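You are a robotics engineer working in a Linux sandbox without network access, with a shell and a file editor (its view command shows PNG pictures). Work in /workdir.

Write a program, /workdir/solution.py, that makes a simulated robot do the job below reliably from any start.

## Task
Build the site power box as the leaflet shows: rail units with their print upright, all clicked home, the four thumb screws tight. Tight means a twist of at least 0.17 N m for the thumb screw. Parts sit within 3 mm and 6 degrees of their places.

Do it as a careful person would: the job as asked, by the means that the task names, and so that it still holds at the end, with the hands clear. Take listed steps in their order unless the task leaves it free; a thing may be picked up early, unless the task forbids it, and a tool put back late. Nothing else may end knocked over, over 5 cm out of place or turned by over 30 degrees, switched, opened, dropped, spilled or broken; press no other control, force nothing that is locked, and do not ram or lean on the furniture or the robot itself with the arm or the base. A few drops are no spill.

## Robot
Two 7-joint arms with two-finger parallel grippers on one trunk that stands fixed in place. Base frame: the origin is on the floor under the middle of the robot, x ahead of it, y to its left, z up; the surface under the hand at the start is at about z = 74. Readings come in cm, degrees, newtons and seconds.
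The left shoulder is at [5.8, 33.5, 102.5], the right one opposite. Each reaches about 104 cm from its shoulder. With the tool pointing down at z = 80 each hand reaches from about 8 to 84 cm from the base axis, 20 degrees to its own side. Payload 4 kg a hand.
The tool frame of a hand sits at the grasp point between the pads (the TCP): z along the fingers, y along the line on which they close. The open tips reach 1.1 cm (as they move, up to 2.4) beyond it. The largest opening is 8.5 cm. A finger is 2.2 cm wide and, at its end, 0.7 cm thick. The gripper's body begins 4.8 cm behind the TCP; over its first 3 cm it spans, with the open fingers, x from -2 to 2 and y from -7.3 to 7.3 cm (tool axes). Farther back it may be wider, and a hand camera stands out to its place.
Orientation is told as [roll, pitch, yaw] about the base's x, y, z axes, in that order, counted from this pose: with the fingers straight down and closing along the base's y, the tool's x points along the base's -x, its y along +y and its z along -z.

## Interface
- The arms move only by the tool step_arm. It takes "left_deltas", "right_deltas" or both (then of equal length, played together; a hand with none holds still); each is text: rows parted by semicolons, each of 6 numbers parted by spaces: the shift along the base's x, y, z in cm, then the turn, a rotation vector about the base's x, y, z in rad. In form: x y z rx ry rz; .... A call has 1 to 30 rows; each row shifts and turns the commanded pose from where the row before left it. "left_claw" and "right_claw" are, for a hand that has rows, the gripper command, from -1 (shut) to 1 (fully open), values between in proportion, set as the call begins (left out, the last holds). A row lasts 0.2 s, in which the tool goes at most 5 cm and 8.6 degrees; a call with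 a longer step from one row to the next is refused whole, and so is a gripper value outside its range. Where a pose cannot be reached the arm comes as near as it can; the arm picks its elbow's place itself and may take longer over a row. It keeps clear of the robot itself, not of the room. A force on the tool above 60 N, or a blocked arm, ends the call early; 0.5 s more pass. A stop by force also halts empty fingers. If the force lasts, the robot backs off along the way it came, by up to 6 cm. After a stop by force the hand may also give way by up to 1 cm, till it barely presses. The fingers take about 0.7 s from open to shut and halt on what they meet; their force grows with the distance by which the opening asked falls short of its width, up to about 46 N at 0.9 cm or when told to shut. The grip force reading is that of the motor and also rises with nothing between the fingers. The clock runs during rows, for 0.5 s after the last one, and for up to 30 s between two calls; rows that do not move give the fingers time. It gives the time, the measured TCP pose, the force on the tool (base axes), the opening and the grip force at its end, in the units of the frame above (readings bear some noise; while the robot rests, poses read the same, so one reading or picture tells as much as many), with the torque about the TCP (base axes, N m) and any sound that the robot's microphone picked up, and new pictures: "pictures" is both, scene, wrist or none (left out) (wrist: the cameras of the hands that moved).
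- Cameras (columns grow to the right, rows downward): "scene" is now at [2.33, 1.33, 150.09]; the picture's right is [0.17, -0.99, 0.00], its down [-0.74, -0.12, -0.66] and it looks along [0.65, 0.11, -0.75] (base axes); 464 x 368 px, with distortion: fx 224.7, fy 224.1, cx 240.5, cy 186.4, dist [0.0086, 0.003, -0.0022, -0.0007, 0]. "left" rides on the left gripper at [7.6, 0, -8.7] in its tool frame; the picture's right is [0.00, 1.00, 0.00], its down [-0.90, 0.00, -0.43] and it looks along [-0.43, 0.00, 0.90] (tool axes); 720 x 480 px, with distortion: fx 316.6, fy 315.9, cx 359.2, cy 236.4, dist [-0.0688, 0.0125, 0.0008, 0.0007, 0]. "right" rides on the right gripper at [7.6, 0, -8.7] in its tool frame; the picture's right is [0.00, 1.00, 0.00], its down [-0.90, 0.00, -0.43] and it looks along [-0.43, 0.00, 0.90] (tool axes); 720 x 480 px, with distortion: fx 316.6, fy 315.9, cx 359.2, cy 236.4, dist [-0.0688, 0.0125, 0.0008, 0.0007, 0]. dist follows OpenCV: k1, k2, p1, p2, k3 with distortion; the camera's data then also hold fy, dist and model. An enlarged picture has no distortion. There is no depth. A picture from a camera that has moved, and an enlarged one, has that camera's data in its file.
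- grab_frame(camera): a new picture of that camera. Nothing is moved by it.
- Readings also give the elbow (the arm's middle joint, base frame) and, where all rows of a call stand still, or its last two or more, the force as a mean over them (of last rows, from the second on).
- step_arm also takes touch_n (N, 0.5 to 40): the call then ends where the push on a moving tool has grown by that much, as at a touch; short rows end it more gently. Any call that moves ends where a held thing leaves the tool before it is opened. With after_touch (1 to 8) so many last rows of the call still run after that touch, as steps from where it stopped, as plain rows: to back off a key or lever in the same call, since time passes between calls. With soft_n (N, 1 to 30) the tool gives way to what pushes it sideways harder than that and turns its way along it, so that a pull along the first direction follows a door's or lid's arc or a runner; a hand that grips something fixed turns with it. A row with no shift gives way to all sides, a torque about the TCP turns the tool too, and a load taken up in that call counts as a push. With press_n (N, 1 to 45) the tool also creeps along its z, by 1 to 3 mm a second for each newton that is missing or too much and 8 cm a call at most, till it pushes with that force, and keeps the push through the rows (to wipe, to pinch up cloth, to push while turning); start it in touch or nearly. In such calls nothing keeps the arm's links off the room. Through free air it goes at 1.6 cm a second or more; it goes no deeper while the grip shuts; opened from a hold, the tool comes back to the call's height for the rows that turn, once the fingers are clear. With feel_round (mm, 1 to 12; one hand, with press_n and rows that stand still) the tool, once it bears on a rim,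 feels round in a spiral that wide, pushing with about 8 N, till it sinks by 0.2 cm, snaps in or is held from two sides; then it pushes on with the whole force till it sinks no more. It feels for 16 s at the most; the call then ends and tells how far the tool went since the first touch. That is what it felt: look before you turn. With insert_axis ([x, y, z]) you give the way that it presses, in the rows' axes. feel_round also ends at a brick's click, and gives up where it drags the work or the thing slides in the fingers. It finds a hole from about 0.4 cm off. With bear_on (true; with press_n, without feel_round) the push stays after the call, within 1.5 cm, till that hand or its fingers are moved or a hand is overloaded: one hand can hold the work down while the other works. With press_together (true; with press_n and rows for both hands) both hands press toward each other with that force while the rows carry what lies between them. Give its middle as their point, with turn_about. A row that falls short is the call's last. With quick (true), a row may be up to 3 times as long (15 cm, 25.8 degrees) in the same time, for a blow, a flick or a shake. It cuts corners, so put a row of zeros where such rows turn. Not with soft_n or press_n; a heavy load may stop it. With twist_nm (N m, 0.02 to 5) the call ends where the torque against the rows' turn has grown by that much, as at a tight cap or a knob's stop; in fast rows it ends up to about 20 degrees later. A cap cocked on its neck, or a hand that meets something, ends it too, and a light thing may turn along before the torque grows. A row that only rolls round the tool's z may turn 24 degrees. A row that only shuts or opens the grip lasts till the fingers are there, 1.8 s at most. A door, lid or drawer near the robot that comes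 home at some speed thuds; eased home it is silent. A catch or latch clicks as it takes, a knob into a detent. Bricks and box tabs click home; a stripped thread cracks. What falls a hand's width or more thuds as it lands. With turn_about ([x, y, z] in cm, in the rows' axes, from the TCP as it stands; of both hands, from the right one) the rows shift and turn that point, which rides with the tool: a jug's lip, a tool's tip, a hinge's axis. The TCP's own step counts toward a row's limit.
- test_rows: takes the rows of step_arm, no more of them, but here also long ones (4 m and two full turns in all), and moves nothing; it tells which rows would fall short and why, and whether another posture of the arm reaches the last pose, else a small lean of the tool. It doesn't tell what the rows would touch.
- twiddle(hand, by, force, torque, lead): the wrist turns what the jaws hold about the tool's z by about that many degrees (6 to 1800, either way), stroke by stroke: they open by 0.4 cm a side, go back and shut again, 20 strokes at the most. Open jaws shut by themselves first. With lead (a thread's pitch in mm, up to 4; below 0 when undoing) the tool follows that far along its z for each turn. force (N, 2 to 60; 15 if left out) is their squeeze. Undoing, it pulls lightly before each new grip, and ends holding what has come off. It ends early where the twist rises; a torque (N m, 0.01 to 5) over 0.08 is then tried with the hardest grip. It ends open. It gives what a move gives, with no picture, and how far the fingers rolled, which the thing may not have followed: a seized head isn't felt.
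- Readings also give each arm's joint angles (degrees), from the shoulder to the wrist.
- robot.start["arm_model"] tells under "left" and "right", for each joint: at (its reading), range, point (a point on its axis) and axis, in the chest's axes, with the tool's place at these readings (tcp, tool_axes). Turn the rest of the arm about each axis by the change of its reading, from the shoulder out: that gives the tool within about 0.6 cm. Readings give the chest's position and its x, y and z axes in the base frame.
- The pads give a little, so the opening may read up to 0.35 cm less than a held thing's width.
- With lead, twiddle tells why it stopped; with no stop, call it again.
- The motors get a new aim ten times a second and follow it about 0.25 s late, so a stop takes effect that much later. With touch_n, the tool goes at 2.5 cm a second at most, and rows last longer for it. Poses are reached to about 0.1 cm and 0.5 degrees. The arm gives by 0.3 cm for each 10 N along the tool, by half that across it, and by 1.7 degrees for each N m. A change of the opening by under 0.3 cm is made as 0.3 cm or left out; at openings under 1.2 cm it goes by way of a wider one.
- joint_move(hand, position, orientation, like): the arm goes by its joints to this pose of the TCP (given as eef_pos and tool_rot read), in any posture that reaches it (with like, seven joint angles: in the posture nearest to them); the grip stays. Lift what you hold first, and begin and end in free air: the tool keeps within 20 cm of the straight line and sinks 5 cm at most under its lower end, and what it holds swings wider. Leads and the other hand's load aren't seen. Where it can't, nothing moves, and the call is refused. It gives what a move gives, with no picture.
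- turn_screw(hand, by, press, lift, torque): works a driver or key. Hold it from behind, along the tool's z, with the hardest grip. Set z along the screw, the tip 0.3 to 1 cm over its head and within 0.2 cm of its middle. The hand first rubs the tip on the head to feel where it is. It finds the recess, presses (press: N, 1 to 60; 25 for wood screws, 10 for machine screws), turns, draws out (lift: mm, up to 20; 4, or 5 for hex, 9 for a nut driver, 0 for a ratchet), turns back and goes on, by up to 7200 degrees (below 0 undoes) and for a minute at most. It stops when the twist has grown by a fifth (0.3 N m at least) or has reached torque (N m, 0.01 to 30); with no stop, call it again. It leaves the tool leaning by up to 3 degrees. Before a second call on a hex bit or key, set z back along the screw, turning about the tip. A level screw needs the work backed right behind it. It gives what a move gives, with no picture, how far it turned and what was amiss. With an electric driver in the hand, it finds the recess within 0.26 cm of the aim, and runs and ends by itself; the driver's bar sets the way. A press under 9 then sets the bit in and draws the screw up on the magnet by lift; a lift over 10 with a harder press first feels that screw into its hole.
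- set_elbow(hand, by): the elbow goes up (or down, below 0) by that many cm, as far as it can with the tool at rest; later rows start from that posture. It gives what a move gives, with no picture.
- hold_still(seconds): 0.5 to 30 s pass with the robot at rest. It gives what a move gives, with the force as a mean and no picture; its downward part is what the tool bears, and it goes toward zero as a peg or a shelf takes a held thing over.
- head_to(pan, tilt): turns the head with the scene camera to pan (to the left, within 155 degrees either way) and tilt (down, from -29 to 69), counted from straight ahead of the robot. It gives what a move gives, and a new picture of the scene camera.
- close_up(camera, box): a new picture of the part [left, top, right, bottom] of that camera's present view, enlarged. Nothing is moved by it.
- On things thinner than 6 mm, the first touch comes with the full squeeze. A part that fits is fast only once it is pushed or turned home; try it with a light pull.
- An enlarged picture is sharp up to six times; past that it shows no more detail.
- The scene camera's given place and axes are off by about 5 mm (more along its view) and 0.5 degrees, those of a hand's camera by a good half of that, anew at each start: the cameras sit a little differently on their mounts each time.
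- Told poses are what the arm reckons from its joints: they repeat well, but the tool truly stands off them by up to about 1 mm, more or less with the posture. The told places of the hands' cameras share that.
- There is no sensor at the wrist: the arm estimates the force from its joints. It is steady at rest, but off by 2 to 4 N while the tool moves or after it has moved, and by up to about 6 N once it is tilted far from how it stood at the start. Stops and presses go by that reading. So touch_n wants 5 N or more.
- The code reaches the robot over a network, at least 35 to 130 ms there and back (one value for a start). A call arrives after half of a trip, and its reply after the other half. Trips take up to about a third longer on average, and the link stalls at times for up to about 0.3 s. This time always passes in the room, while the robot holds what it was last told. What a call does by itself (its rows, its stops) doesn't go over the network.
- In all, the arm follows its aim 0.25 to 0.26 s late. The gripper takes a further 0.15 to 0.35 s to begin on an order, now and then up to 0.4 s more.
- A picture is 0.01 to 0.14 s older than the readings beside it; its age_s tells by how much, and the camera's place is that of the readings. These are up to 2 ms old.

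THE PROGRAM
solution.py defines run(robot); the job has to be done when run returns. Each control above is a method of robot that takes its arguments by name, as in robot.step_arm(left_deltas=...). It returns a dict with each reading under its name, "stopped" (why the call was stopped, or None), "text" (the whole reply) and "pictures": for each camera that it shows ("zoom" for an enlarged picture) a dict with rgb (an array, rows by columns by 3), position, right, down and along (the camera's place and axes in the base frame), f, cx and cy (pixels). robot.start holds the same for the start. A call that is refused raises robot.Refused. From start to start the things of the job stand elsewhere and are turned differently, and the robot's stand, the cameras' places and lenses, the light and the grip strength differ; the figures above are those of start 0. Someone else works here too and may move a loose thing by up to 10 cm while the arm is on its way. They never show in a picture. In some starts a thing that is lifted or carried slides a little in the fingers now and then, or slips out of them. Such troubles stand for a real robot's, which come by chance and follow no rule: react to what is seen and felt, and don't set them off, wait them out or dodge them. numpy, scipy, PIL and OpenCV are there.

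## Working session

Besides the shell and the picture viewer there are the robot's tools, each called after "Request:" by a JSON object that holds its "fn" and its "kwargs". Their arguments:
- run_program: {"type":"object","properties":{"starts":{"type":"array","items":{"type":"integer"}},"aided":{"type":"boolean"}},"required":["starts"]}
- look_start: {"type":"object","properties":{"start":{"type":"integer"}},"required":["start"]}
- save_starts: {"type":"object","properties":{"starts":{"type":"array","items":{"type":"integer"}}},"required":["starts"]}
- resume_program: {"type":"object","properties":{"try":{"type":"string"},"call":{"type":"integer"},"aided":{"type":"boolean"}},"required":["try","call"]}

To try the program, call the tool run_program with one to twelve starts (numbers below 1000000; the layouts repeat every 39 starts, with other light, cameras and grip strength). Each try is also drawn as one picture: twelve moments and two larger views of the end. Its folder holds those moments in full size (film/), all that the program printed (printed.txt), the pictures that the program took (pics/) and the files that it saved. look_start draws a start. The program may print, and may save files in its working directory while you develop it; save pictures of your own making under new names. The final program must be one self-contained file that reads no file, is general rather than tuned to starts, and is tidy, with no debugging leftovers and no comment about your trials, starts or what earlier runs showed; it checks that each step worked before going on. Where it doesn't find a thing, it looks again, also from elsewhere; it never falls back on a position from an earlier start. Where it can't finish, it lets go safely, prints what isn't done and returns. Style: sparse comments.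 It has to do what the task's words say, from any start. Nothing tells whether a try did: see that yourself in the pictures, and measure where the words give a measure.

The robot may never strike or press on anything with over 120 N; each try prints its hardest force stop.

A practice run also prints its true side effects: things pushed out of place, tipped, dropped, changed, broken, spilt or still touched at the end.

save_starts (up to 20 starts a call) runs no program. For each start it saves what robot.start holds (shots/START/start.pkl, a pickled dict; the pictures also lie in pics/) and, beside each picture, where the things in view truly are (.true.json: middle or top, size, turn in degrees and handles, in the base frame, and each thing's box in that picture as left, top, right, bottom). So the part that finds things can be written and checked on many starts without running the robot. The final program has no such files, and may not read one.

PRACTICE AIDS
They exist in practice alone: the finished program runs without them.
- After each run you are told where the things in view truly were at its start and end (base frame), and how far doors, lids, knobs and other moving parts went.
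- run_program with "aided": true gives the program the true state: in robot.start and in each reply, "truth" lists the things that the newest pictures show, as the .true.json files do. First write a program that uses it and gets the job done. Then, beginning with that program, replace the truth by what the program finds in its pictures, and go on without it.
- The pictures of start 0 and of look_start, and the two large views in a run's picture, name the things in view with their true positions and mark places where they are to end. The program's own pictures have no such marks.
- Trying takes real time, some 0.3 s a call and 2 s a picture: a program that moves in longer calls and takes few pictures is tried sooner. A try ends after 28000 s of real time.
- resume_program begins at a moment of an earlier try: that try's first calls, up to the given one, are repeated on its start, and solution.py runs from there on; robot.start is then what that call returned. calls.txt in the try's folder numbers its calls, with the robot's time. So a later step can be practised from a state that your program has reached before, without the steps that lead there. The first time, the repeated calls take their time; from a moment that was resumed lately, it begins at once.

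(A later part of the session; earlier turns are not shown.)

```bash
cd /workdir; cat src/40_arm.py src/50_plan.py; cat my/dbg.py my/e1.py my/inj2.py
```

```text
# ---------------------------------------------------------------- arms

class Kinematics:
    UPPER, FORE = 42.08, 31.43
    SWIVELS = np.arange(-45.0, 61.0, 15.0)

    def __init__(self, start, hand):
        model = start["arm_model"][hand]
        points = np.array(model["point"]) + start["chest position"]
        self.side = 1 if hand == "left" else -1
        self.signs = np.array([-self.side, 1, self.side, 1, self.side, 1, self.side])
        self.shoulder = np.r_[points[0, :2], points[1, 2]]
        self.hand = np.linalg.norm(np.subtract(model["tcp"], model["point"][5]))
        self.limits = np.array(model["range"])
        self.flange = np.eye(3)
        self.flange = self.chain(model["at"])[0][:3, :3].T @ np.array(model["tool_axes"]).T

    def chain(self, joints):
        """Tool pose, and each joint's axis and place."""
        frame, place, axes, places = np.eye(3), self.shoulder, [], []
        for k, length in enumerate((0, 0, self.UPPER, 0, self.FORE, 0, self.hand)):
            axes.append(self.signs[k] * frame[:, 1 if k % 2 else 2])
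            places.append(place)
            frame = frame @ turn("y" if k % 2 else "z", self.signs[k] * joints[k])
            place = place + length * frame[:, 2]
        return pose(place, frame @ self.flange), np.array(axes), np.array(places)

    def margin(self, joints):
        return np.minimum(joints - self.limits[:, 0], self.limits[:, 1] - joints)

    def solve(self, tools):
        """The best elbow-up posture for each tool pose, and its strain (inf when out of reach)."""
        wrist = backed(tools, self.hand)[..., None, :3, 3]
        length = np.linalg.norm(wrist - self.shoulder, axis=-1, keepdims=True)
        out = (wrist - self.shoulder) / length
        along = (self.UPPER ** 2 - self.FORE ** 2 + length ** 2) / (2 * length)
        aside, swivel = unit(np.cross(Z, out)), np.radians(self.SWIVELS)[:, None]
        bend = np.cos(swivel) * np.cross(out, aside) + self.side * np.sin(swivel) * aside
        elbow = along * out + np.sqrt(np.maximum(self.UPPER ** 2 - along ** 2, 0)) * bend

        def polar(v):
            return np.degrees(np.arctan2(v[..., 1], v[..., 0])), np.degrees(np.arccos(np.clip(unit(v)[..., 2], -1, 1)))

        j1, j2 = polar(elbow)
        behind = np.sum(elbow[..., :2] * out[..., :2], -1) < 0
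        j1, j2 = np.where(behind, j1 - 180 * np.sign(j1), j1), np.where(behind, -j2, j2)
        frame = turn("z", j1) @ turn("y", j2)
        j3, j4 = polar(np.einsum("...ji,...j->...i", frame, length * out - elbow))
        rest = np.swapaxes(frame @ turn("z", j3) @ turn("y", j4), -1, -2) @ tools[..., None, :3, :3] @ self.flange.T
        j5, j6 = polar(rest[..., 2])
        j7 = np.degrees(np.arctan2(rest[..., 2, 1], -rest[..., 2, 0]))
        joints = np.stack([j1, j2, j3, j4, j5, j6, j7], -1) * self.signs
        margin = self.margin(joints)[..., [0, 1, 2, 4, 5, 6]].min(-1)
        slack, outward = self.UPPER + self.FORE - length[..., 0], wrist[..., 1] * self.side
        strain = (((self.SWIVELS - 7) / 35) ** 2 + (np.maximum(30 - margin, 0) / 12) ** 2 + (np.maximum(30 - j6, 0) / 12) ** 2
                  + (np.maximum(np.abs(j5) - j6 - 20, 0) / 40) ** 2
                  + (np.maximum(5 - slack, 0) / 2) ** 2 + (np.maximum(j4 - 115, 0) / 12) ** 2 + (np.minimum(outward + 8, 0) / 12) ** 2)
        in_the_way = (wrist[..., 0] < 24) & (outward < 45) | (wrist[..., 0] < 12) | (outward < -27)
        strain[(margin < 6) | (slack < 0.8) | (j4 > 136) | (j6 < 10) | in_the_way] = np.inf
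        best = strain.argmin(-1)[..., None]
        return np.take_along_axis(joints, best[..., None], -2)[..., 0, :], np.take_along_axis(strain, best, -1)[..., 0]

    def strain(self, tools):
        return self.solve(tools)[1]

    def follow(self, joints, path):
        """The posture after following a path with the least joint motion, or None if a joint runs out."""
        joints = np.array(joints, float)
        for goal in path:
            for _ in range(3):
                tool, axes, places = self.chain(joints)
                jacobian = np.r_[np.cross(axes, tool[:3, 3] - places).T / 100, axes.T]
                error = np.r_[(goal[:3, 3] - tool[:3, 3]) / 100, rotvec(goal[:3, :3] @ tool[:3, :3].T)]
                joints += np.degrees(jacobian.T @ np.linalg.solve(jacobian @ jacobian.T + 1e-5 * np.eye(6), error))
            if self.margin(joints).min() < 2 or np.linalg.norm(error) > 0.005:
                return None
        return joints


def glide(a, b, step=4.8, extra_turns=0, pivot=0.0):
    """Poses from a to b. The point pivot cm behind the tool goes straight; the roll may go the long way round."""
    a, b = backed(a, pivot), backed(b, pivot)
    swing = rotvec(aligning(a[:3, 2], b[:3, 2]))
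    roll = heading((spin(swing) @ a[:3, :3]).T @ b[:3, :3]) + 360 * extra_turns
    n = int(np.ceil(max(distance(a, b), np.hypot(np.degrees(np.linalg.norm(swing)), roll) * 4.8 / 8.3, 1e-3) / step))
    t = np.arange(1, n + 1)[:, None] / n
    return list(backed(pose(a[:3, 3] + t * (b[:3, 3] - a[:3, 3]), spin(t * swing) @ a[:3, :3] @ turn("z", t[:, 0] * roll)), -pivot))


def arch(path, lacking):
    """The lowest arch over a path that gives each pose the height it lacks, in steps as long as a row allows."""
    path = np.array(path)
    heights = path[:, 2, 3] + np.maximum(lacking, 0)
    along = np.arange(len(path))
    points = np.r_[np.c_[along, heights], [[0, 0], [along[-1], 0]]]
    knots = np.sort([k for k in ConvexHull(points).vertices if k < len(path)])
    path[:, 2, 3] = np.interp(along, knots, heights[knots])
    dense = [path[0]] + [at for a, b in zip(path, path[1:]) for at in glide(a, b, 1.0)]
    kept = dense[:1]
    for at, following in zip(dense[1:], dense[2:]):
        if distance(kept[-1], following) > 4.9 or angle(kept[-1], following) > 8.4:
            kept.append(at)
    return kept + dense[-1:]


class Arm:
    def __init__(self, robot, name, readings):
        self.robot, self.name, self.readings = robot, name, readings
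        self.kinematics, self.camera = Kinematics(robot.start, name), Camera()
        self.aim, self.trail, self.opening = self.tool, self.tool, WIDEST
        self.mount = inv(self.tool) @ camera_pose(robot.start["pictures"][name])
        self.held = self.hold = self.grasp = None
        self.clicked = False

    def reading(self, key):
        return np.array(self.readings[f"{self.name}_{key}"], float)

    @property
    def tool(self):
        return pose(self.reading("eef_pos"), Rotation.from_euler("xyz", self.reading("tool_rot"), degrees=True).as_matrix() @ DOWN)

    @property
    def gap(self):
        return float(self.reading("finger_gap"))

    @property
    def emptied(self):
        return self.held is not None and self.gap < self.grasp.width - 0.5

    @property
    def bulk(self):
        """Points all over the hand and what it holds."""
        points = box_points(sum(hand_boxes(min(self.gap, self.opening), max(self.gap, self.opening)), []), 2.5)
        return np.vstack([points, apply(self.hold, bulk_points(self.held.kind))]) if self.held else points

    def call(self, control, **arguments):
        try:
            reply = getattr(self.robot, control)(**arguments)
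        except self.robot.Refused as refusal:
            raise Failed(f"{control} was refused: {refusal}") from refusal
        self.readings.update(reply)
        self.clicked |= any("heard" in line and "snap" in line for line in reply["text"].splitlines())
        return reply

    def run(self, path, opening=None, **options):
        """Plays tool poses as rows and returns the last reply."""
        if opening is not None:
            self.opening = opening
            options[f"{self.name}_claw"] = float(np.clip(2 * opening / WIDEST - 1, -1, 1))
        for first in range(0, len(path), 30):
            steps = list(itertools.pairwise([self.aim] + path[first:first + 30]))
            rows = [np.r_[b[:3, 3] - a[:3, 3], rotvec(b[:3, :3] @ a[:3, :3].T)] for a, b in steps]
            text = ";".join(" ".join(f"{v:.5f}" for v in row) for row in rows)
            reply = self.call("step_arm", **{f"{self.name}_deltas": text}, **options)
            self.trail, self.aim = self.aim, steps[-1][1]
            if reply["stopped"]:
                way = np.array([at for a, b in steps for at in [a] + glide(a, b, 0.05)])
                self.aim = way[np.argmin(distance(way, self.tool) + angle(way, self.tool) / 10)]
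                break
        return reply

    def line(self, goal, step=4.8, **options):
        return self.run(glide(self.aim, goal, step), **options)

    def grip(self, opening):
        return self.run([self.aim], opening=opening)

    def swing(self, goal):
        joints = self.kinematics.solve(goal)[0]
        euler = Rotation.from_matrix(goal[:3, :3] @ DOWN).as_euler("xyz", degrees=True)
        self.call("joint_move", hand=self.name, position=goal[:3, 3].tolist(), orientation=euler.tolist(), like=joints.round(1).tolist())
        self.aim = goal

    def picture(self, box, shadow=0.25):
        reply = self.call("close_up", camera=self.name, box=list(box))
        return Picture(reply["pictures"]["zoom"], self.camera, self.tool, self.gap, shadow)

    def lower(self, goal, force, near, step=2.0):
        """Goes toward goal until the hand is near it or is stopped twice at one place."""
        stop = None
        while self.line(goal, step, touch_n=force)["stopped"] and not self.emptied and distance(self.tool, goal) > near:
            if stop is not None and distance(stop, self.tool) < 0.3:
                break
            stop = self.tool
        return distance(self.tool, goal) <= near and not self.emptied

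    def over(self, line, relief):
        """The rows' poses for a line of poses, lifted where the relief is in the way."""
        path = arch(line, relief.lacking(np.array(line), self.bulk, 3))
        return (glide(line[0], path[0], 3.0) if distance(line[0], path[0]) > 0.1 else []) + path[1:]

    def route(self, start, joints, goal, relief, then):
        """The shortest path over the relief to a pose above goal from which the arm can go on, best without folding the wrist over."""
        paths = [self.over([start] + glide(start, goal, 1.5, extra_turns, self.kinematics.hand), relief) for extra_turns in (0, 1, -1)]
        folding = None
        for path in sorted(paths, key=len):
            reached = self.kinematics.follow(joints, path + [goal, *then])
            if reached is not None and self.comfortable(reached):
                if reached[5] > 0:
                    return path
                folding = folding or path
        return folding

    def within_reach(self, tool):
        """The pose, drawn toward the shoulder as far as need be."""
        inward = unit((self.kinematics.shoulder - tool[:3, 3]) * (1, 1, 0))
        tools = pose(np.outer([0, 1.5, 3, 4.5], inward)) @ tool
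        return tools[np.argmax(np.isfinite(self.kinematics.strain(tools)))]

    def comfortable(self, joints):
        elbow_up = self.kinematics.chain(joints)[2][3, 2] > self.kinematics.shoulder[2] + 2
        return self.kinematics.margin(joints).min() > 4 and elbow_up and abs(joints[2]) < 125 and (joints[5] > -45 or self.held is not None)

    def travel(self, goal, relief, then=(), opening=None):
        """Goes to goal, or as far above it as the relief asks."""
        self.opening = self.opening if opening is None else opening
        for remedy in (None, self.detour, self.unwind):
            if remedy:
                remedy(goal, relief, then)
            path = self.route(self.aim, self.reading("joint angles"), goal, relief, then)
            if path is not None:
                self.free(path + path[-1:], opening)
                self.aim = self.tool
                if distance(self.aim, path[-1]) < 1 and angle(self.aim, path[-1]) < 3:
                    return
        raise Failed(f"the {self.name} arm finds no way")

    def free(self, path, opening=None):
        """Plays a path on which nothing should be met or lost."""
        stopped = self.run(path, opening)["stopped"]
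        if stopped or self.emptied:
            raise Failed(f"the {self.name} arm was interrupted: {stopped}")

    def hubs(self, like, relief, height=101):
        """Easy poses that are turned much like the given one, the best first."""
        level = pose((0, 0, 0), aligning(like[:3, 2], -Z) @ like[:3, :3])
        turns = np.concatenate([yawed([0, -20, 20]) @ level, pose(rotation=like[None, :3, :3])])
        places = grid([42, 50, 58], self.kinematics.side * np.array([5, 20, 35, 50]), [height])
        hubs = (pose(places)[:, None] @ turns).reshape(-1, 4, 4)
        costs = self.kinematics.strain(hubs) + distance(hubs, like) / 20 + angle(hubs, like) / 40
        costs += relief.brink(hubs) / 4 if self.held else hubs[:, 0, 3] / 8
        return hubs[np.argsort(costs)[:np.isfinite(costs).sum()]]

    def springboards(self, goal, relief, then, height=101):
        """Hubs from which goal can be reached in their best posture, each with its path."""
        paths = ((hub, self.route(hub, self.kinematics.solve(hub)[0], goal, relief, then)) for hub in self.hubs(goal, relief, height)[:16])
        return list(itertools.islice(((hub, path) for hub, path in paths if path), 7))

    def detour(self, goal, relief, then):
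        """Goes to a low hub from which goal can be reached, if there is one."""
        for hub, onward in self.springboards(goal, relief, then, 88):
            if path := self.route(self.aim, self.reading("joint angles"), hub, relief, [*onward, goal, *then]):
                return self.free(path + path[-1:])

    def unwind(self, goal, relief, then):
        """Takes a fresh posture, high above the table, from which goal can be reached."""
        fresh = self.springboards(goal, relief, then)
        if not fresh:
            raise Failed(f"the {self.name} arm finds no way")
        inward = pose((42, self.kinematics.side * np.clip(self.aim[1, 3] * self.kinematics.side, 15, 50), 101), self.aim[:3, :3])
        joints = self.reading("joint angles")
        paths = (self.route(self.aim, joints, hub, relief, ()) for hub in [*self.hubs(self.aim, relief)[:6], inward])
        self.free(next(filter(None, paths), None) or glide(self.aim, raised(self.aim, max(0, 101 - self.aim[2, 3]))))
        for hub, _ in fresh:
            with suppress(Failed):
                return self.swing(hub)


# ---------------------------------------------------------------- planning

ELBOW_ROOM = 14


class Move(NamedTuple):
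    """Take a thing with an arm and a grasp, and put it at a place: in an anchor's frame, on the table, or (None) wherever it can go."""
    cost: float
    thing: Thing
    arm: Arm = None
    grasp: Grasp = None
    place: np.ndarray = None
    anchor: Thing = None

    @property
    def goal(self):
        return self.place if self.anchor is None else self.anchor.pose @ self.place

    @property
    def tool(self):
        return self.thing.pose @ self.grasp.tool
< truncated lines 292-479 >
...lace[None])
            if again.cost < earlier.cost + 2:
                return again
        moves = [direct._replace(cost=direct.cost + 10 * (not thing.oriented))] + ([] if kind is SCREW else [self.via(kind.rests[0])])
        if min(m.cost for m in moves) > 28 and (thing.astray or kind is BUSBAR):
            restless = ~np.any([self.sound(rest) for rest in kind.all_rests], 0)
            moves.append(self.cheapest(self.taking + 25 + 4 * restless, None))
        elif min(m.cost for m in moves) > 28 and not upright(thing.pose):
            moves.append(self.via(kind.lowered(thing.pose)))
        return min(moves, key=lambda m: m.cost)


def clearing_move(scene, arms, thing, seat, leeway):
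    """A move that takes away a neighbour which is in the way of a thing or of its seat, or None."""
    def possible(without):
        return np.isfinite(Planner(scene, arms, thing, seat, *without, leeway=leeway).move().cost)

    ends = np.array([thing.pose, scene.case.pose @ seat])
    gaps = {t: distance(ends, t.pose).min() - t.kind.shape.radius for t in scene.known if t is not thing and t.kind.holds}
    near = [t for t in sorted(gaps, key=gaps.get)[:5] if gaps[t] < ELBOW_ROOM]
    if possible(near):
        for neighbour in [n for n in near if not possible([t for t in near if t is not n])] or near:
            kind = neighbour.kind
            planner = Planner(scene, arms, neighbour, pose(dict(STEPS)[kind]), leeway=leeway)
            for rest in [kind.rests[0]] * (kind is not SCREW) + [kind.lowered(neighbour.pose)]:
                move = planner.via(rest, away=ends)
                if np.isfinite(move.cost):
                    return move


def next_move(scene, arms, things, seat, earlier=None):
    """The best next move for one of several like things; failing that, one that clears a neighbour away or drags a thing free."""
    def choices():
        for leeway in (0.0, 0.1):
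            yield [Planner(scene, arms, thing, seat, leeway=leeway).move(earlier) for thing in things]
            yield from ([clearing_move(scene, arms, thing, seat, leeway)] for thing in things)
        yield [Planner(scene, arms, thing, seat).drag() for thing in things if thing.handled < 4]
        yield [Planner(scene, arms, thing, seat, leeway=0.3).move(earlier) for thing in things]
        yield [Planner(scene, arms, thing, seat).drag() for thing in things]

    for moves in choices():
        if moves := [move for move in moves if move and np.isfinite(move.cost)]:
            return min(moves, key=lambda m: m.cost)
    raise Failed(f"no way to take the {things[0].kind.name}")


def meeting(scene, giver, taker):
    """Where a busbar held edgeways is handed over, with each hand leaning to its own side, and the taker's grasp."""
    relief, held_at, choices = scene.relief(), inv(giver.hold)[0, 3], []
    turns = pose(rotation=(turn("z", [0, 25, -25, 180, 155, 205])[:, None] @ turn("x", [45, -45])).reshape(-1, 3, 3))
    places = (pose(grid(spaced(45, 70, 5), spaced(-15, 15, 5), [TABLE_Z + 13]))[:, None] @ turns).reshape(-1, 4, 4)
    for flip in (0, 180):
        tips = pose((held_at - np.copysign(5.8, held_at), 0, 0.6), turn("z", flip) @ DOWN)
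        grasp, costs = Grasp(backed(tips, fingertip(1.0)), 1.0, 2.6, 0.0, -1), relief.brink(places) / 4
        for arm, tools in ((giver, places @ inv(giver.hold)), (taker, places @ grasp.tool)):
            fine = (tools[:, 1, 2] * arm.kinematics.side < 0) & (tilt(tools) < 60) & (relief.lacking(tools, arm.bulk, 3) < 0)
            costs = costs + np.where(fine, arm.kinematics.strain(tools), np.inf)
        choices.append((costs.min(), places[costs.argmin()], grasp))
    cost, place, grasp = min(choices, key=lambda choice: choice[0])
    if not np.isfinite(cost):
        raise Failed("the hands cannot meet")
    return place, grasp


def best_stroke(scene, arms, screw, seat):
    """An arm and its clockwise stroke about a standing screw, as tool poses in the case's frame; the hand leans if it must."""
    relief, choices = Relief(scene.table, scene.parts(screw)), []
    for arm, lean, height in itertools.product(arms, (0, 15, -15, 30, -30, 45, -45), (2.8, 3.1, 3.4)):
        turns = turn("z", np.arange(0, -540, -7.5)) @ turn("y", lean) @ DOWN
        local = backed(pose(apply(seat, (height + SCREW_TRAVEL) * Z), turns), fingertip(SCREW_HEAD) - 0.8)
        tools = scene.case.pose @ local
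        strain = np.maximum(arm.kinematics.strain(tools), arm.kinematics.strain(raised(tools, 4)))
        for level, points in enumerate(hand_points(SCREW_HEAD + 0.8, SCREW_HEAD + 1)):
            strain[relief.lacking(tools, points, level) > 0] = np.inf
        for count in (7, 10, 13, 19, 25):
            costs = np.lib.stride_tricks.sliding_window_view(strain, count).max(1) + 70 / count + abs(lean) / 12 + 3 * height
            choices.append((costs.min() + (arm is not arms[0]), arm, local[costs.argmin():][:count:1 if lean else 3]))
    cost, arm, stroke = min(choices, key=lambda choice: choice[0])
    if not np.isfinite(cost):
        raise Failed("a thumb screw is out of reach")
    return arm, stroke


# ======== DEBUG
import time, pickle, traceback, os, re
LOG = open("log.txt", "w")
def log(*a):
    print(*a, file=LOG, flush=True)
def fmt(m):
    return "%s t%.0f h%.0f" % (np.round(m[:3, 3], 2), np.degrees(np.arccos(min(1, abs(m[2, 2])))), heading(m))
def diff(a, b):
    d = inv(a) @ b
    return "%s %s" % (np.round(d[:3, 3], 2), np.round(np.degrees(rotvec(d[:3, :3])), 1))
NCALL, TRUTH, JOB = [0], [None], [None]
_call = Arm.call
def call(self, control, **arguments):
    if control == "joint_move": log("  joints", self.reading("joint angles"), "like", arguments.get("like"), np.round(arguments["position"]), np.round(arguments["orientation"]))
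    reply = _call(self, control, **arguments)
    NCALL[0] += 1
    if reply.get("truth"): TRUTH[0] = reply["truth"]
    opts = {k: (v.count(";") + 1 if isinstance(v, str) else np.round(v, 2).tolist()) for k, v in arguments.items() if k not in ("hand", "camera", "box")}
    extra = [l for l in reply["text"].split("\n") if not re.match(r"(left|right|chest|head|time_s)[_ :]", l) and l.strip() and l != reply["stopped"]]
    if control != "close_up":
        log("#%d %.0fs %s %s" % (NCALL[0], reply["time_s"], control[:5], " ".join("%s=%s" % (k.replace("left_", "L").replace("right_", "R"), v) for k, v in opts.items())),
            "| %s t%.0f F%s g%.2f" % (self.tool[:3, 3].round(2), tilt(self.tool), self.reading("wrist_force").round(0), self.gap),
            "STOP " + re.sub(r"stopped in row|\(\w+ hand\)|; the commanded pose now lies on the row's line, as far along as the tool got", "", reply["stopped"]).replace("the force on the tool changed by as much as was asked", "touch") if reply["stopped"] else "", " / ".join(extra)[:VERBOSE])
    return reply
VERBOSE = 400
Arm.call = call
def draw(p, things, name):
    im = p.rgb.copy()
    for t in things:
        if not p.shows(t.centre, -250): continue
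        e = Edges(t, [q for o in things if o is not t for q in o.parts], p, .2)
        if not e.count: continue
        near = (e.weights * np.exp(-(e.offsets / max(.06 / e.pixel, 1.3)) ** 2 / 2)).max(1)
        for u, n, c in zip(p.project(e.points), near, e.crease):
            cv2.circle(im, tuple((u * 16).round().astype(int)), 12, (0, 255, 255) if c else (255, 0, 255) if n > .15 else (255, 255, 0) if n > .04 else (255, 0, 0), -1, cv2.LINE_AA, 4)
    cv2.imwrite(name, im[..., ::-1], [1, 88])
_picture = Arm.picture
LAST = [None]
def picture(self, box, shadow=0.25):
    p = LAST[0] = _picture(self, box, shadow)
    p.call = NCALL[0]
    d = dict(png=cv2.imencode(".png", p.rgb)[1], told=p.told, f=p.focal, cx=p.middle[0], cy=p.middle[1], tool=self.tool, gap=self.gap, shadow=shadow, arm=self.name,
             held=self.held and KINDS.index(self.held.kind), hold=self.hold, planned=self.held and inv(self.grasp.tool), truth=TRUTH[0], snap=snapshot(JOB[0]))
    pickle.dump(d, open("p%03d.pkl" % NCALL[0], "wb"))
    return LAST[0]
Arm.picture = picture
def truth_error(t):
    if not TRUTH[0] or t.kind in (SCREW, WINDOW, STRIP, LEAFLET): return ""
    d = min([q for q in TRUTH[0] if t.kind.name.split()[0] in q["name"]] or TRUTH[0], key=lambda q: np.linalg.norm(q["centre"] - t.centre))
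    return "e%s" % np.round(t.centre - d["centre"], 1)
_look = Job.look
def look(self, arm, focus, *a):
    for t in self.scene.known: t.merit = None
    before, hold = {t: t.pose for t in self.scene.known}, arm.hold
    r = _look(self, arm, focus, *a)
    draw(LAST[0], self.scene.known + ([arm.held] if arm.held else []), "v%03d.jpg" % NCALL[0])
    log("  look v%03d" % NCALL[0], "odd", [o.round() for o in r], "; ".join("%s %.2f %s" % (t.kind.name[:6], t.merit, "LOST" if t.pose is None else "d%.2f%s %s" % (np.linalg.norm(t.centre - apply(p, t.kind.shape.centre)), "o" * t.oriented, truth_error(t))) for t, p in before.items() if t.merit is not None))
    if arm.held: log("  hold %.2f" % arm.held.merit, np.round(apply(arm.hold, arm.held.kind.shape.centre) - apply(hold, arm.held.kind.shape.centre), 2), np.round(np.degrees(rotvec(arm.hold[:3, :3] @ hold[:3, :3].T)), 1), truth_error(arm.held))
    return r
Job.look = look
_take = Job.take
def take(self, move):
    log("TAKE", move.thing.kind.name, move.arm.name, "cost %.1f w%.1f tilt %.0f/%.0f" % (move.cost, move.grasp.width, tilt(move.tool), -1 if move.place is None else tilt(move.goal @ move.grasp.tool)), fmt(move.thing.pose), "astray" * move.thing.astray, "->", "seat" if move.anchor else "any" if move.place is None else fmt(move.goal))
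    return _take(self, move)
Job.take = take
_drag = Job.drag
def drag(self, move):
    log("NOTE DRAG", move.thing.kind.name, move.arm.name, "t%.0f" % tilt(move.tool), fmt(move.thing.pose), "->", fmt(move.goal)); _drag(self, move)
Job.drag = drag
_init = Job.__init__
def init(self, robot):
    _init(self, robot); JOB[0] = self
Job.__init__ = init
_search, _lose = Scene.search, Scene.lose
def search(self, *a, **k):
    before = self.lost; _search(self, *a, **k)
    if 0 < len(before) < 8 and len(self.lost) < len(before): log("NOTE search@%d" % NCALL[0], " ".join("%s:%s" % (t.kind.name[:5], "-" if t.pose is None else "%.2f%s" % (t.merit, t.centre.round().astype(int))) for t in before))
_hunt, _recheck = Scene.hunt, Scene.recheck
def hunt(self, thing, pictures, around):
    t0 = time.process_time(); _hunt(self, thing, pictures, around)
    log("NOTE hunt@%d %s %.2f/%.2f" % (NCALL[0], thing.kind.name[:5], thing.merit, thing.score), "-" if thing.pose is None else "%s z%s%s %s" % (thing.centre.round(1), thing.pose[2, :3].round(1), "A" * thing.astray, truth_error(thing)), "%.0fs" % (time.process_time() - t0))
    pickle.dump(dict(kind=KINDS.index(thing.kind), around=around, calls=[p.call for p in pictures], pose=thing.pose), open("h%03d.pkl" % NCALL[0], "wb"))
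    for p in pictures: draw(p, self.known, "v%03d.jpg" % p.call)
def recheck(self, pictures):
    before = self.lost; _recheck(self, pictures)
    for t in before:
        if t.pose is not None: log("NOTE back@%d %s %.2f" % (NCALL[0], t.kind.name[:5], t.merit))
Scene.hunt, Scene.recheck = hunt, recheck
def lose(self, thing, gone=False):
    log("NOTE lost@%d %s %.2f" % (NCALL[0], thing.kind.name[:5], getattr(thing, "merit", None) or 0)); _lose(self, thing, gone)
Scene.search, Scene.lose = search, lose
_survey = Job.survey
def survey(self):
    _survey(self)
    log("SURVEY lost", [t.kind.name for t in self.scene.lost], "; ".join("%s %.2f%s %s" % (t.kind.name[:6], t.merit, "o" * t.oriented, np.round(t.centre).astype(int)) for t in self.scene.known))
    for a in self.arms: log(" cam", a.camera.gain.round(2), diff(np.eye(4), a.camera.correction))
Job.survey = survey
KINDS = [CASE, LEAFLET, STRIP] + [k for k, _ in STEPS]
def snapshot(job):
    s = job.scene
    return dict(table=s.table, active=job.active.name, seated=[(KINDS.index(k), p) for k, p in s.case.seated],
                things=[(KINDS.index(t.kind), t.pose, t.oriented, t.handled) for t in s.things], extra=[(t.astray, t.last, t.former) for t in s.things],
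                joints=[a.reading("joint angles") for a in job.arms], arms=[(a.camera.correction, a.camera.gain, a.mount, a.aim, a.opening) for a in job.arms], call=NCALL[0])
_advance = Job.advance
def advance(self, kind, seat):
    pickle.dump(snapshot(self), open("s%03d.pkl" % NCALL[0], "wb"))
    log("== %s at call %d cpu %.0f real %.0f" % (kind.name, NCALL[0], time.process_time(), time.time() - T0))
    return _advance(self, kind, seat)
Job.advance = advance
T0 = time.time()
def restore(robot, path):
    d = pickle.load(open(path, "rb"))
    first = pickle.load(open("/workdir/shots/0/start.pkl", "rb"))
    class R:
        start = {**first, **{k: v for k, v in robot.start.items() if k != "pictures"}}
        def __getattr__(self, k): return getattr(robot, k)
    job = Job(R())
    job.scene = Scene(d["table"]); job.scene.things = []
    for k, p, o, h in d["things"]:
        t = job.scene.case if KINDS[k] is CASE else Thing(KINDS[k])
        t.pose, t.oriented, t.handled = p, o, h
        job.scene.things.append(t)
    for t, e in zip(job.scene.things, d.get("extra", [])): t.astray, t.last, t.former = e
    job.scene.case.seated = [(KINDS[k], p) for k, p in d["seated"]]
    for a, v in zip(job.arms, d["arms"]): a.camera.correction, a.camera.gain, a.mount, a.aim, a.opening = v
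    job.active = job.arms[HANDS.index(d["active"])]
    NCALL[0] = d["call"]
    return job
def guarded(f):
    try: f()
    except Exception:
        log(traceback.format_exc()); print(traceback.format_exc().strip().split("\n")[-1])
    print("calls", NCALL[0], "cpu %.0f real %.0f" % (time.process_time(), time.time() - T0))
_run = run
def run(robot):
    guarded(lambda: _run(robot))
    job = JOB[0]
    def f():
        c = job.scene.case
        if c.pose is not None:
            p = job.overlook(c.centre, 30); draw(p, job.scene.known, 'end.jpg'); cv2.imwrite('end_raw.jpg', p.rgb[..., ::-1])
        job.park(job.active)
    guarded(f)
RNG, ARMED, KNOCKED, ODDS = np.random.default_rng(int(time.time() * 1000) % 100000), [False], [False], 0.25
_free, _take2 = Arm.free, Job.take
def take(self, move):
    _take2(self, move)
    kind = move.thing.kind
    ARMED[0] = RNG.random() < (1.0 if kind is BUSBAR and not KNOCKED[0] else 0.6 if kind in (COVER, WINDOW, GLAND) and move.thing.handled == 0 else ODDS)
    KNOCKED[0] |= kind is BUSBAR
Job.take = take
def free(self, path, opening=None):
    if ARMED[0] and self.held and len(path) > 3:
        ARMED[0] = False
        k = int(RNG.integers(1, len(path)))
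        log("NOTE INJECT %d/%d" % (k, len(path)), self.held.kind.name[:5], path[k][:3, 3].round())
        self.run(path[:k]); self.run((path[k:] + path[-1:] * 4)[:4], opening=min(WIDEST, self.gap + 1.5))
        self.line(raised(self.aim, 6)); self.grip(0.0)
        raise Failed("injected drop %d" % NCALL[0])
    return _free(self, path, opening)
Arm.free = free
```

```bash
cd /workdir; sed -n 22,215p src/50_plan.py; cat my/env.py my/h5.py my/k1.py my/f.sh; ls runs 2>/dev/null | tail -12; ls
```

```text
    def tool(self):
        return self.thing.pose @ self.grasp.tool

    @property
    def viewpoint(self):
        """From where the thing is checked before it is taken; a screw shows best from above."""
        tool = self.tool
        if self.thing.kind is SCREW and (tool @ self.arm.mount)[2, 2] > -0.7:
            tool = pose(tool[:3, 3], aligning(tool[:3, 2], -Z) @ tool[:3, :3])
        return self.arm.within_reach(standoff(tool))

    @contextmanager
    def shunned_on_failure(self):
        try:
            yield
        except Failed:
            if not self.arm.emptied:
                self.thing.shunned.append((self.arm, self.grasp.family))
            raise


def upright(at):
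    return at[2, 2] > 0.9


def standoff(tool):
    return raised(backed(tool, 3), 5)


class Planner:
    """Finds the next move that brings one thing nearer to its seat; given some leeway for the fingers, it also tries awkward ways."""

    def __init__(self, scene, arms, thing, seat, *ignored, leeway=0.0):
        self.scene, self.arms, self.thing, self.kind, self.seat = scene, arms, thing, thing.kind, seat
        self.leeway, self.steepest = max(leeway, 0.1 * thing.astray), 76 if leeway else 61
        self.bold = self.leeway > 0
        self.grasps, self.relief = grasps_of(thing.kind, self.bold), scene.relief(thing, *ignored)

    def costs(self, at, wanted=True, lift=6.0, ease=45, steepest=None, slant=0.2):
        """What it costs each arm to hold the thing at a pose with each grasp."""
        tools = at @ self.grasps.tools
        chosen = np.flatnonzero(wanted & (tilt(tools) < (steepest or self.steepest)) & (np.abs(tools[:, 2, 1]) < slant))
        chosen = chosen[has_room(tools[chosen], self.grasps.widths[chosen], self.grasps.openings[chosen], self.relief, self.leeway)]
        costs, tools = np.full((len(self.arms), len(tools)), np.inf), tools[chosen]
        for k, arm in enumerate(self.arms):
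            costs[k, chosen] = arm.kinematics.strain(raised(tools[:, None], [0, lift])).mean(1) + (tilt(tools) / ease) ** 2 + 8 * tools[:, 2, 1] ** 2
        return costs

    def leading(self, costs, count):
        """Marks the cheapest few grasps of each family."""
        costs, marked = costs.min(0), np.zeros(costs.shape[1], bool)
        for family in np.unique(self.grasps.families[np.isfinite(costs)]):
            members = np.flatnonzero((self.grasps.families == family) & np.isfinite(costs))
            marked[members[np.argsort(costs[members])[:count]]] = True
        return marked

    @cached_property
    def taking(self):
        tools = standoff(self.thing.pose @ self.grasps.tools)
        way = [np.minimum(distance(arm.aim, tools) / 8, 1) + np.minimum(angle(arm.aim, tools) / 60, 1) for arm in self.arms]
        lift = self.relief.lacking(self.thing.pose, bulk_points(self.kind), 3) + 1
        costs = self.costs(self.thing.pose, lift=lift, slant=0.72 if self.thing.astray else 0.2) + self.grasps.costs + np.array(way)
        for arm, family in self.thing.shunned:
            costs[self.arms.index(arm), self.grasps.families == family] += 4
        return costs

    def seating(self, place, wanted=True, anchor=None):
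        at = (anchor or self.scene.case).pose @ place
        lift = self.relief.lacking(at, bulk_points(self.kind), 2)
        sideways = np.degrees(np.arccos(-(at @ self.grasps.tools @ self.arms[0].mount)[:, 2, 2]))
        unseen = (np.maximum(sideways - 55, 0) / 12) ** 2
        if self.kind is SCREW:
            return self.costs(at, wanted, lift) + unseen + 1.5 * (sideways < 28)
        return self.costs(at, wanted, lift, 18, 31 + 15 * self.bold) + unseen

    def cheapest(self, costs, place, anchor=None):
        arm, grasp = np.unravel_index(costs.argmin(), costs.shape)
        return Move(costs[arm, grasp], self.thing, self.arms[arm], self.grasps[grasp], place, anchor)

    def direct(self):
        wanted = self.leading(self.taking, 4) if self.kind is SCREW else np.isfinite(self.taking).any(0)
        places = self.seat @ self.kind.same
        return min((self.cheapest(self.taking + self.seating(place, wanted), place, self.scene.case) for place in places), key=lambda m: m.cost)

    def onward(self, rest):
        """For each arm and grasp: the cost of the move after the thing has been put down in a rest."""
        if upright(rest) or self.kind is SCREW:
            wanted = np.abs((rest @ self.grasps.tools)[:, 2, 1]) < 0.2
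            return np.min([self.seating(place, wanted) for place in self.seat @ self.kind.same], 0) + self.grasps.costs
        tools = self.kind.rests[0] @ self.grasps.tools
        return np.tile(np.where(tilt(tools) < self.steepest, (tilt(tools) / 45) ** 2 + self.grasps.costs, np.inf), (len(self.arms), 1))

    def free_spots(self, rest, near, spots=None, away=None):
        """Poses on the table with room around them, and what each costs, the handiest first."""
        case = self.scene.case.former if self.scene.case.pose is None else self.scene.case.pose
        if spots is None:
            places = grid(*[middle + np.arange(7 - half, half - 7, 3.5) for middle, half in zip(self.scene.table, TABLE_HALF)], [0])
            spots = (pose(places)[:, None] @ yawed(heading(case) + np.arange(0, 360, 30)) @ rest).reshape(-1, 4, 4)
        points = apply(spots, bulk_points(self.kind))
        free, roomy = [self.relief.under(points, k).max(1) < TABLE_Z + Relief.MARGINS[k] + 0.05 for k in (2, 3)]
        extra = (distance(spots, near) + distance(spots, case)) / 30 + 1.5 * ~roomy + self.relief.brink(spots) / 4
        if away is not None:
            free &= distance(spots[:, None], away).min(1) > ELBOW_ROOM + 2 + self.kind.shape.radius
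        nearest = np.flatnonzero(free)[np.argsort(extra[free])][:1500]
        return spots[nearest], extra[nearest]

    def stow(self, arm):
        """Where an arm can set down what it holds: in a rest, else in the most upright stance, else as it hangs from the hand."""
        hanging = self.kind.lowered(pose(rotation=DOWN) @ arm.hold)
        hanging = raised(hanging, max(0, TABLE_Z + 0.3 + fingertip(arm.grasp.width) - (hanging @ inv(arm.hold))[2, 3]))
        ways, moves = [(rest, 2 * (not upright(rest))) for rest in self.kind.all_rests], []
        ways += [(stance, 15 - 8 * stance[2, 2]) for stance in self.kind.stances if self.kind is not SCREW] + [(hanging, 25)]
        for rest, penalty in ways:
            spots, extra = self.free_spots(rest, arm.aim)
            tools = spots @ inv(arm.hold)
            costs = extra + penalty + arm.kinematics.strain(raised(tools, 3)) + (tilt(tools) / 45) ** 2 + angle(arm.aim, tools) / 60
            best = np.argsort(costs)[:100]
            best = best[(tilt(tools[best]) < 70) & has_room(tools[best], arm.grasp.width, arm.grasp.opening, self.relief, 0.1)]
            moves += [Move(costs[k], self.thing, arm, arm.grasp, spots[k]) for k in best[:1] if np.isfinite(costs[k])]
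        if not moves:
            raise Failed(f"there is no room for the {self.kind.name}")
        return min(moves, key=lambda m: m.cost)

    def sound(self, rest):
        """The grasps that keep the fingers level and off the table when the thing is in a rest."""
        tips = backed(rest @ self.grasps.tools, -fingertip(self.grasps.widths))
        lowest = tips[:, 2, 3] - 1.1 * np.abs(tips[:, 2, 0]) + self.leeway
        return (tilt(tips) < self.steepest) & (np.abs(tips[:, 2, 1]) < 0.2) & (lowest > TABLE_Z + Relief.MARGINS[0])

    def via(self, rest, spots=None, away=None):
        """The best move to a free spot on the table from which the thing can go on."""
        onward = self.onward(rest)
        spots, extra = self.free_spots(rest, self.thing.pose, spots, away)
        if upright(rest):
            extra = extra + angle(spots[:, None], self.scene.case.pose @ self.kind.same).min(1) / 120
        legs, hopes = [], extra
        for costs in (self.taking, onward):
            costs = np.where(self.sound(rest), costs, np.inf)
            legs.append((costs, self.leading(costs, 8)))
            hope = np.full(len(spots), np.inf)
            for k, arm in enumerate(self.arms):
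                best = np.flatnonzero(self.leading(costs[k:k + 1], 1))
                best = best[np.argsort(costs[k, best])[:8]]
                if len(best) and len(spots):
                    there = raised(spots[:, None] @ self.grasps.tools[best], 4)
                    hope = np.minimum(hope, (arm.kinematics.strain(there) + (tilt(there) / 45) ** 2 + costs[k, best]).min(1))
            hopes = hopes + hope
        best = Move(np.inf, self.thing)
        for k in np.argsort(hopes)[:120]:
            if hopes[k] > best.cost - 0.3 or not np.isfinite(hopes[k]):
                break
            first, second = [costs + self.costs(spots[k], wanted) for costs, wanted in legs]
            best = min(best, self.cheapest(first + second.min() + extra[k], spots[k]), key=lambda m: m.cost)
        return best

    def drag(self):
        """Slides the thing under the shut fingertips to the nearest spot at which it can be taken."""
        thing, yaws = self.thing, heading(self.scene.case.pose) + np.arange(0, 360, 30)
        corners = apply(thing.pose, self.kind.shape.corners)
        top = corners[corners[:, 2] > corners[:, 2].max() - 0.05].mean(0)
        yaw, lean, shift = grid(yaws, spaced(-67.5, 67.5, 7.5), [0, -0.7, 0.7]).T
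        tips = top + turn("z", yaw) @ X * shift[:, None] + np.outer(1.1 * np.abs(np.sin(np.radians(lean))), Z)
        tools = backed(pose(tips, turn("z", yaw) @ turn("y", lean) @ DOWN), fingertip(0))
        skin = self.kind.shape.surface(250)[0]
        skin = skin[self.relief.under(apply(thing.pose, skin), 0) < apply(thing.pose, skin)[:, 2] + 0.2]
        for length in (3, 6, 10, 15):
            moves = []
            for direction in turn("z", yaws) @ X:
                way = pose(np.outer(spaced(0, length, 1.0), direction))
                on_table = np.all(np.abs((top + length * direction)[:2] - self.scene.table) < TABLE_HALF - 6)
                if on_table and self.relief.lacking(way[1:] @ thing.pose, skin, 0).max() < 0.3:
                    paths, there = way[:, None] @ tools, way[-1] @ thing.pose
                    clear = has_room(paths.reshape(-1, 4, 4), 0.0, 0.0, self.relief).reshape(len(way), -1).all(0)
                    efforts = np.where(clear, [arm.kinematics.strain(paths).max(0) + tilt(tools) / 10 for arm in self.arms], np.inf)
                    arm, k = np.unravel_index(efforts.argmin(), efforts.shape)
                    if np.isfinite(efforts[arm, k]):
                        touch = Grasp(inv(thing.pose) @ tools[k], 0.0, 0.0, 0.0, -1)
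                        moves.append(Move(efforts[arm, k] + self.costs(there).min(), thing, self.arms[arm], touch, there))
            if moves and np.isfinite((best := min(moves, key=lambda m: m.cost)).cost):
                return best
        return Move(np.inf, thing)

    def move(self, earlier=None):
        """Straight to the seat if that can be done well, else by way of the table."""
        thing, kind = self.thing, self.kind
        direct = self.direct() if thing.pose[2, 2] > 0.2 or kind is SCREW else Move(np.inf, thing)
        if direct.cost < 12 + 4 * thing.handled and (thing.oriented or not thing.astray):
            return direct
        if earlier is not None and earlier.anchor is None and earlier.place is not None and earlier.grasp.width:
            again = self.via(kind.settled(earlier.place), earlier.place[None])
            if again.cost < earlier.cost + 2:
                return again
        moves = [direct._replace(cost=direct.cost + 10 * (not thing.oriented))] + ([] if kind is SCREW else [self.via(kind.rests[0])])
        if min(m.cost for m in moves) > 28 and (thing.astray or kind is BUSBAR):
import glob,json,pickle,time,os
from PIL import Image
exec(''.join(open(f).read() for f in sorted(glob.glob('/workdir/src/*.py'))))
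def truth(s):
    T={}
    for f in glob.glob(f'/workdir/shots/{s%39}/pics/*.true.json'):
        d=json.load(open(f))
        for t in (d if isinstance(d,list) else d['things']): T[t['name'],tuple(t['centre'])]=t
    return list(T.values())
MOUNT=pose([7.6,0,-8.7],np.array([[0,1,0],[-.9026,0,-.4305],[-.4305,0,.9026]]).T)
def loadpic(f,cam,gap=8.5):
    d=json.load(open(f+'.json')); d['rgb']=np.array(Image.open(f+'.png').convert('RGB'))
    return Picture(d,cam,camera_pose(d)@inv(MOUNT),gap)
def overlay(p,things,others=[]):
    im=p.rgb.copy()
    for t in things:
        e=Edges(t,[q for o in things if o is not t for q in o.parts]+others,p,.2)
        if not e.count: continue
        near=(e.weights*np.exp(-(e.offsets/max(.06/e.pixel,1.3))**2/2)).max(1)
        for u,n,c in zip(p.project(e.points),near,e.crease): cv2.circle(im,tuple((u*16).round().astype(int)),12,(0,255,255) if c else (255,0,255) if n>.15 else (255,0,0) if n>.04 else (0,0,0),-1,cv2.LINE_AA,4)
    return im
def show(ims,cols=2,f='/workdir/my/m.png',k=1):
    ims=[cv2.resize(i,(int(720*k),int(482*k)),interpolation=cv2.INTER_AREA) for i in ims]; ims+= [ims[0]*0]*(-len(ims)%cols)
    Image.fromarray(np.vstack([np.hstack(ims[i:i+cols]) for i in range(0,len(ims),cols)])).save(f)
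def loadsurvey(run,n=6):
    z=sorted(glob.glob(f'/workdir/runs/{run}/pics/*_zoom.png'))[:2*n]; cams=[Camera(),Camera()]
    pics=[loadpic(f[:-4],cams[i//n]) for i,f in enumerate(z)]
    for i,c in enumerate(cams): c.balance(pics[n*i:n*i+n])
    return pics,cams
KINDS=[CASE,LEAFLET,STRIP]+[k for k,_ in STEPS]
def loadscene(f,cams=None):
    d=pickle.load(open(f,'rb')); S=Scene(d['table']); S.things=[]
    for k,p,o,h in d['things']:
        t=S.case if KINDS[k] is CASE else Thing(KINDS[k]); t.pose,t.oriented=p,o; S.things.append(t)
    S.case.seated=[(KINDS[k],p) for k,p in d['seated']]
    if cams:
        for c,a in zip(cams[::-1],d['arms']): c.correction,c.gain=a[:2]
    return S
def crop(p,t,others,r,sz=300,dots=True):
    c=p.project(t.centre); M=np.float32([[sz/2/r,0,sz/2-c[0]*sz/2/r],[0,sz/2/r,sz/2-c[1]*sz/2/r]]); im=cv2.warpAffine(p.rgb,M,(sz,sz),flags=cv2.INTER_CUBIC)
    e=Edges(t,others,p,.3)
    if e.count and dots:
        near=(e.weights*np.exp(-(e.offsets/max(.1/e.pixel,1.3))**2/2)).max(1)
        for u,n,cr in zip(p.project(e.points)@M[:,:2].T+M[:,2],near,e.crease): cv2.circle(im,tuple((u*16).round().astype(int)),22,(0,255,255) if cr else (255,0,255) if n>.2 else (255,255,0) if n>.08 else (255,0,0),-1,cv2.LINE_AA,4)
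    return im
def tile(ims,cols):
    ims=ims+[ims[0]*0]*(-len(ims)%cols); Image.fromarray(np.vstack([np.hstack(ims[i:i+cols]) for i in range(0,len(ims),cols)])).save('/workdir/my/m.png')
def scene_of(d):
    S=Scene(d['table']); S.things=[]
    for k,p,o,h in d['things']:
        t=S.case if KINDS[k] is CASE else Thing(KINDS[k]); t.pose,t.oriented=p,o; S.things.append(t)
    S.case.seated=[(KINDS[k],p) for k,p in d['seated']]
    for t,e in zip(S.things,d.get('extra',[])): t.astray,t.last,t.former=e
    return S
def loaddump(f):
    d=pickle.load(open(f,'rb')); c=Camera(); c.correction,c.gain=d['snap']['arms'][HANDS.index(d['arm'])][:2]; T=d['told']
    p=Picture(dict(rgb=cv2.imdecode(d['png'],1),position=T[:3,3],right=T[:3,0],down=T[:3,1],along=T[:3,2],f=d['f'],cx=d['cx'],cy=d['cy']),c,d['tool'],d['gap'],d['shadow'])
    return p,scene_of(d['snap']),d
"""replay hunts: args RUN[@call] ..."""
exec(open('/workdir/my/h4.py').read().split("if __name__")[0])
np.set_printoptions(precision=1,suppress=True)
ims=[]
for a in sys.argv[1:]:
    run,_,ns=a.partition('@')
    for n in map(int,ns.split(',')) if ns else sorted(int(os.path.basename(f)[1:-4]) for f in glob.glob(f'/workdir/runs/{run}/h*.pkl')):
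        H,P,S,t,q=load(run,n); t0=time.time()
        am,sp=next(Evidence(t.kind,P[:1],S.parts(t),S.table).spots(H['around'],Relief(S.table,S.parts(t)),1))
        S.hunt(t,P,H['around']); e=''
        if t.pose is not None and q and t.kind not in (SCREW,WINDOW):
            e='e%.1f tilt %.0f/%.0f'%(np.linalg.norm(q['centre']-t.centre),q['tilt'],np.degrees(np.arccos(np.clip(t.pose[2,2],-1,1))))
        print(run[-3:],n,t.kind.name[:6],'m%.2f s%.2f'%(t.merit,t.score),'-' if t.pose is None else '%s z%s%s%s %s'%(t.centre,t.pose[2,:3],'A'*t.astray,'o'*t.oriented,e),'trace %.2f %s'%(am,'' if t.pose is None else 'd%.0f'%np.linalg.norm((sp-t.centre)[:2])),'%.0fs'%(time.time()-t0),flush=True)
        if t.pose is not None: ims+=[crop(p,t,S.parts(t),t.kind.shape.radius*1.15*p.focal/np.linalg.norm(p.eye-t.centre),400) for p in P]
if ims: tile(ims[-12:],3)
import sys
ARGS=sys.argv[1:]
exec(open('/workdir/my/g3.py').read().replace("__name__=='__main__'","False"))
np.set_printoptions(suppress=True,linewidth=200,precision=1)
def state(run,call):
    d=pickle.load(open(f'/workdir/runs/{run}/s{call:03d}.pkl','rb')); S=scene_of(d)
    for t,e in zip(S.things,d['things']): t.handled=e[3]
    _,arms=world(int(run.split('start')[1])%39)
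    for a,v,j in zip(arms,d['arms'],d['joints']):
        a.camera.correction,a.camera.gain,a.mount,a.aim,a.opening=v; a.readings[a.name+'_joint angles']=j; a.readings[a.name+'_finger_gap']=8.5
    return S,arms,d
f () 
{ 
    awk -v a=$2 -v b=$3 '/^#/{split($1,x,"#"); n=x[2]+0} n>=a&&n<=b' runs/$1/log.txt | cut -c1-${4:-230}
}
029_start212
029_start215
029_start224
029_start228
030_start235
030_start236
030_start237
030_start239
030_start241
030_start242
030_start244
030_start245
my
pics
runs
shots
solution.py
src
start0
```

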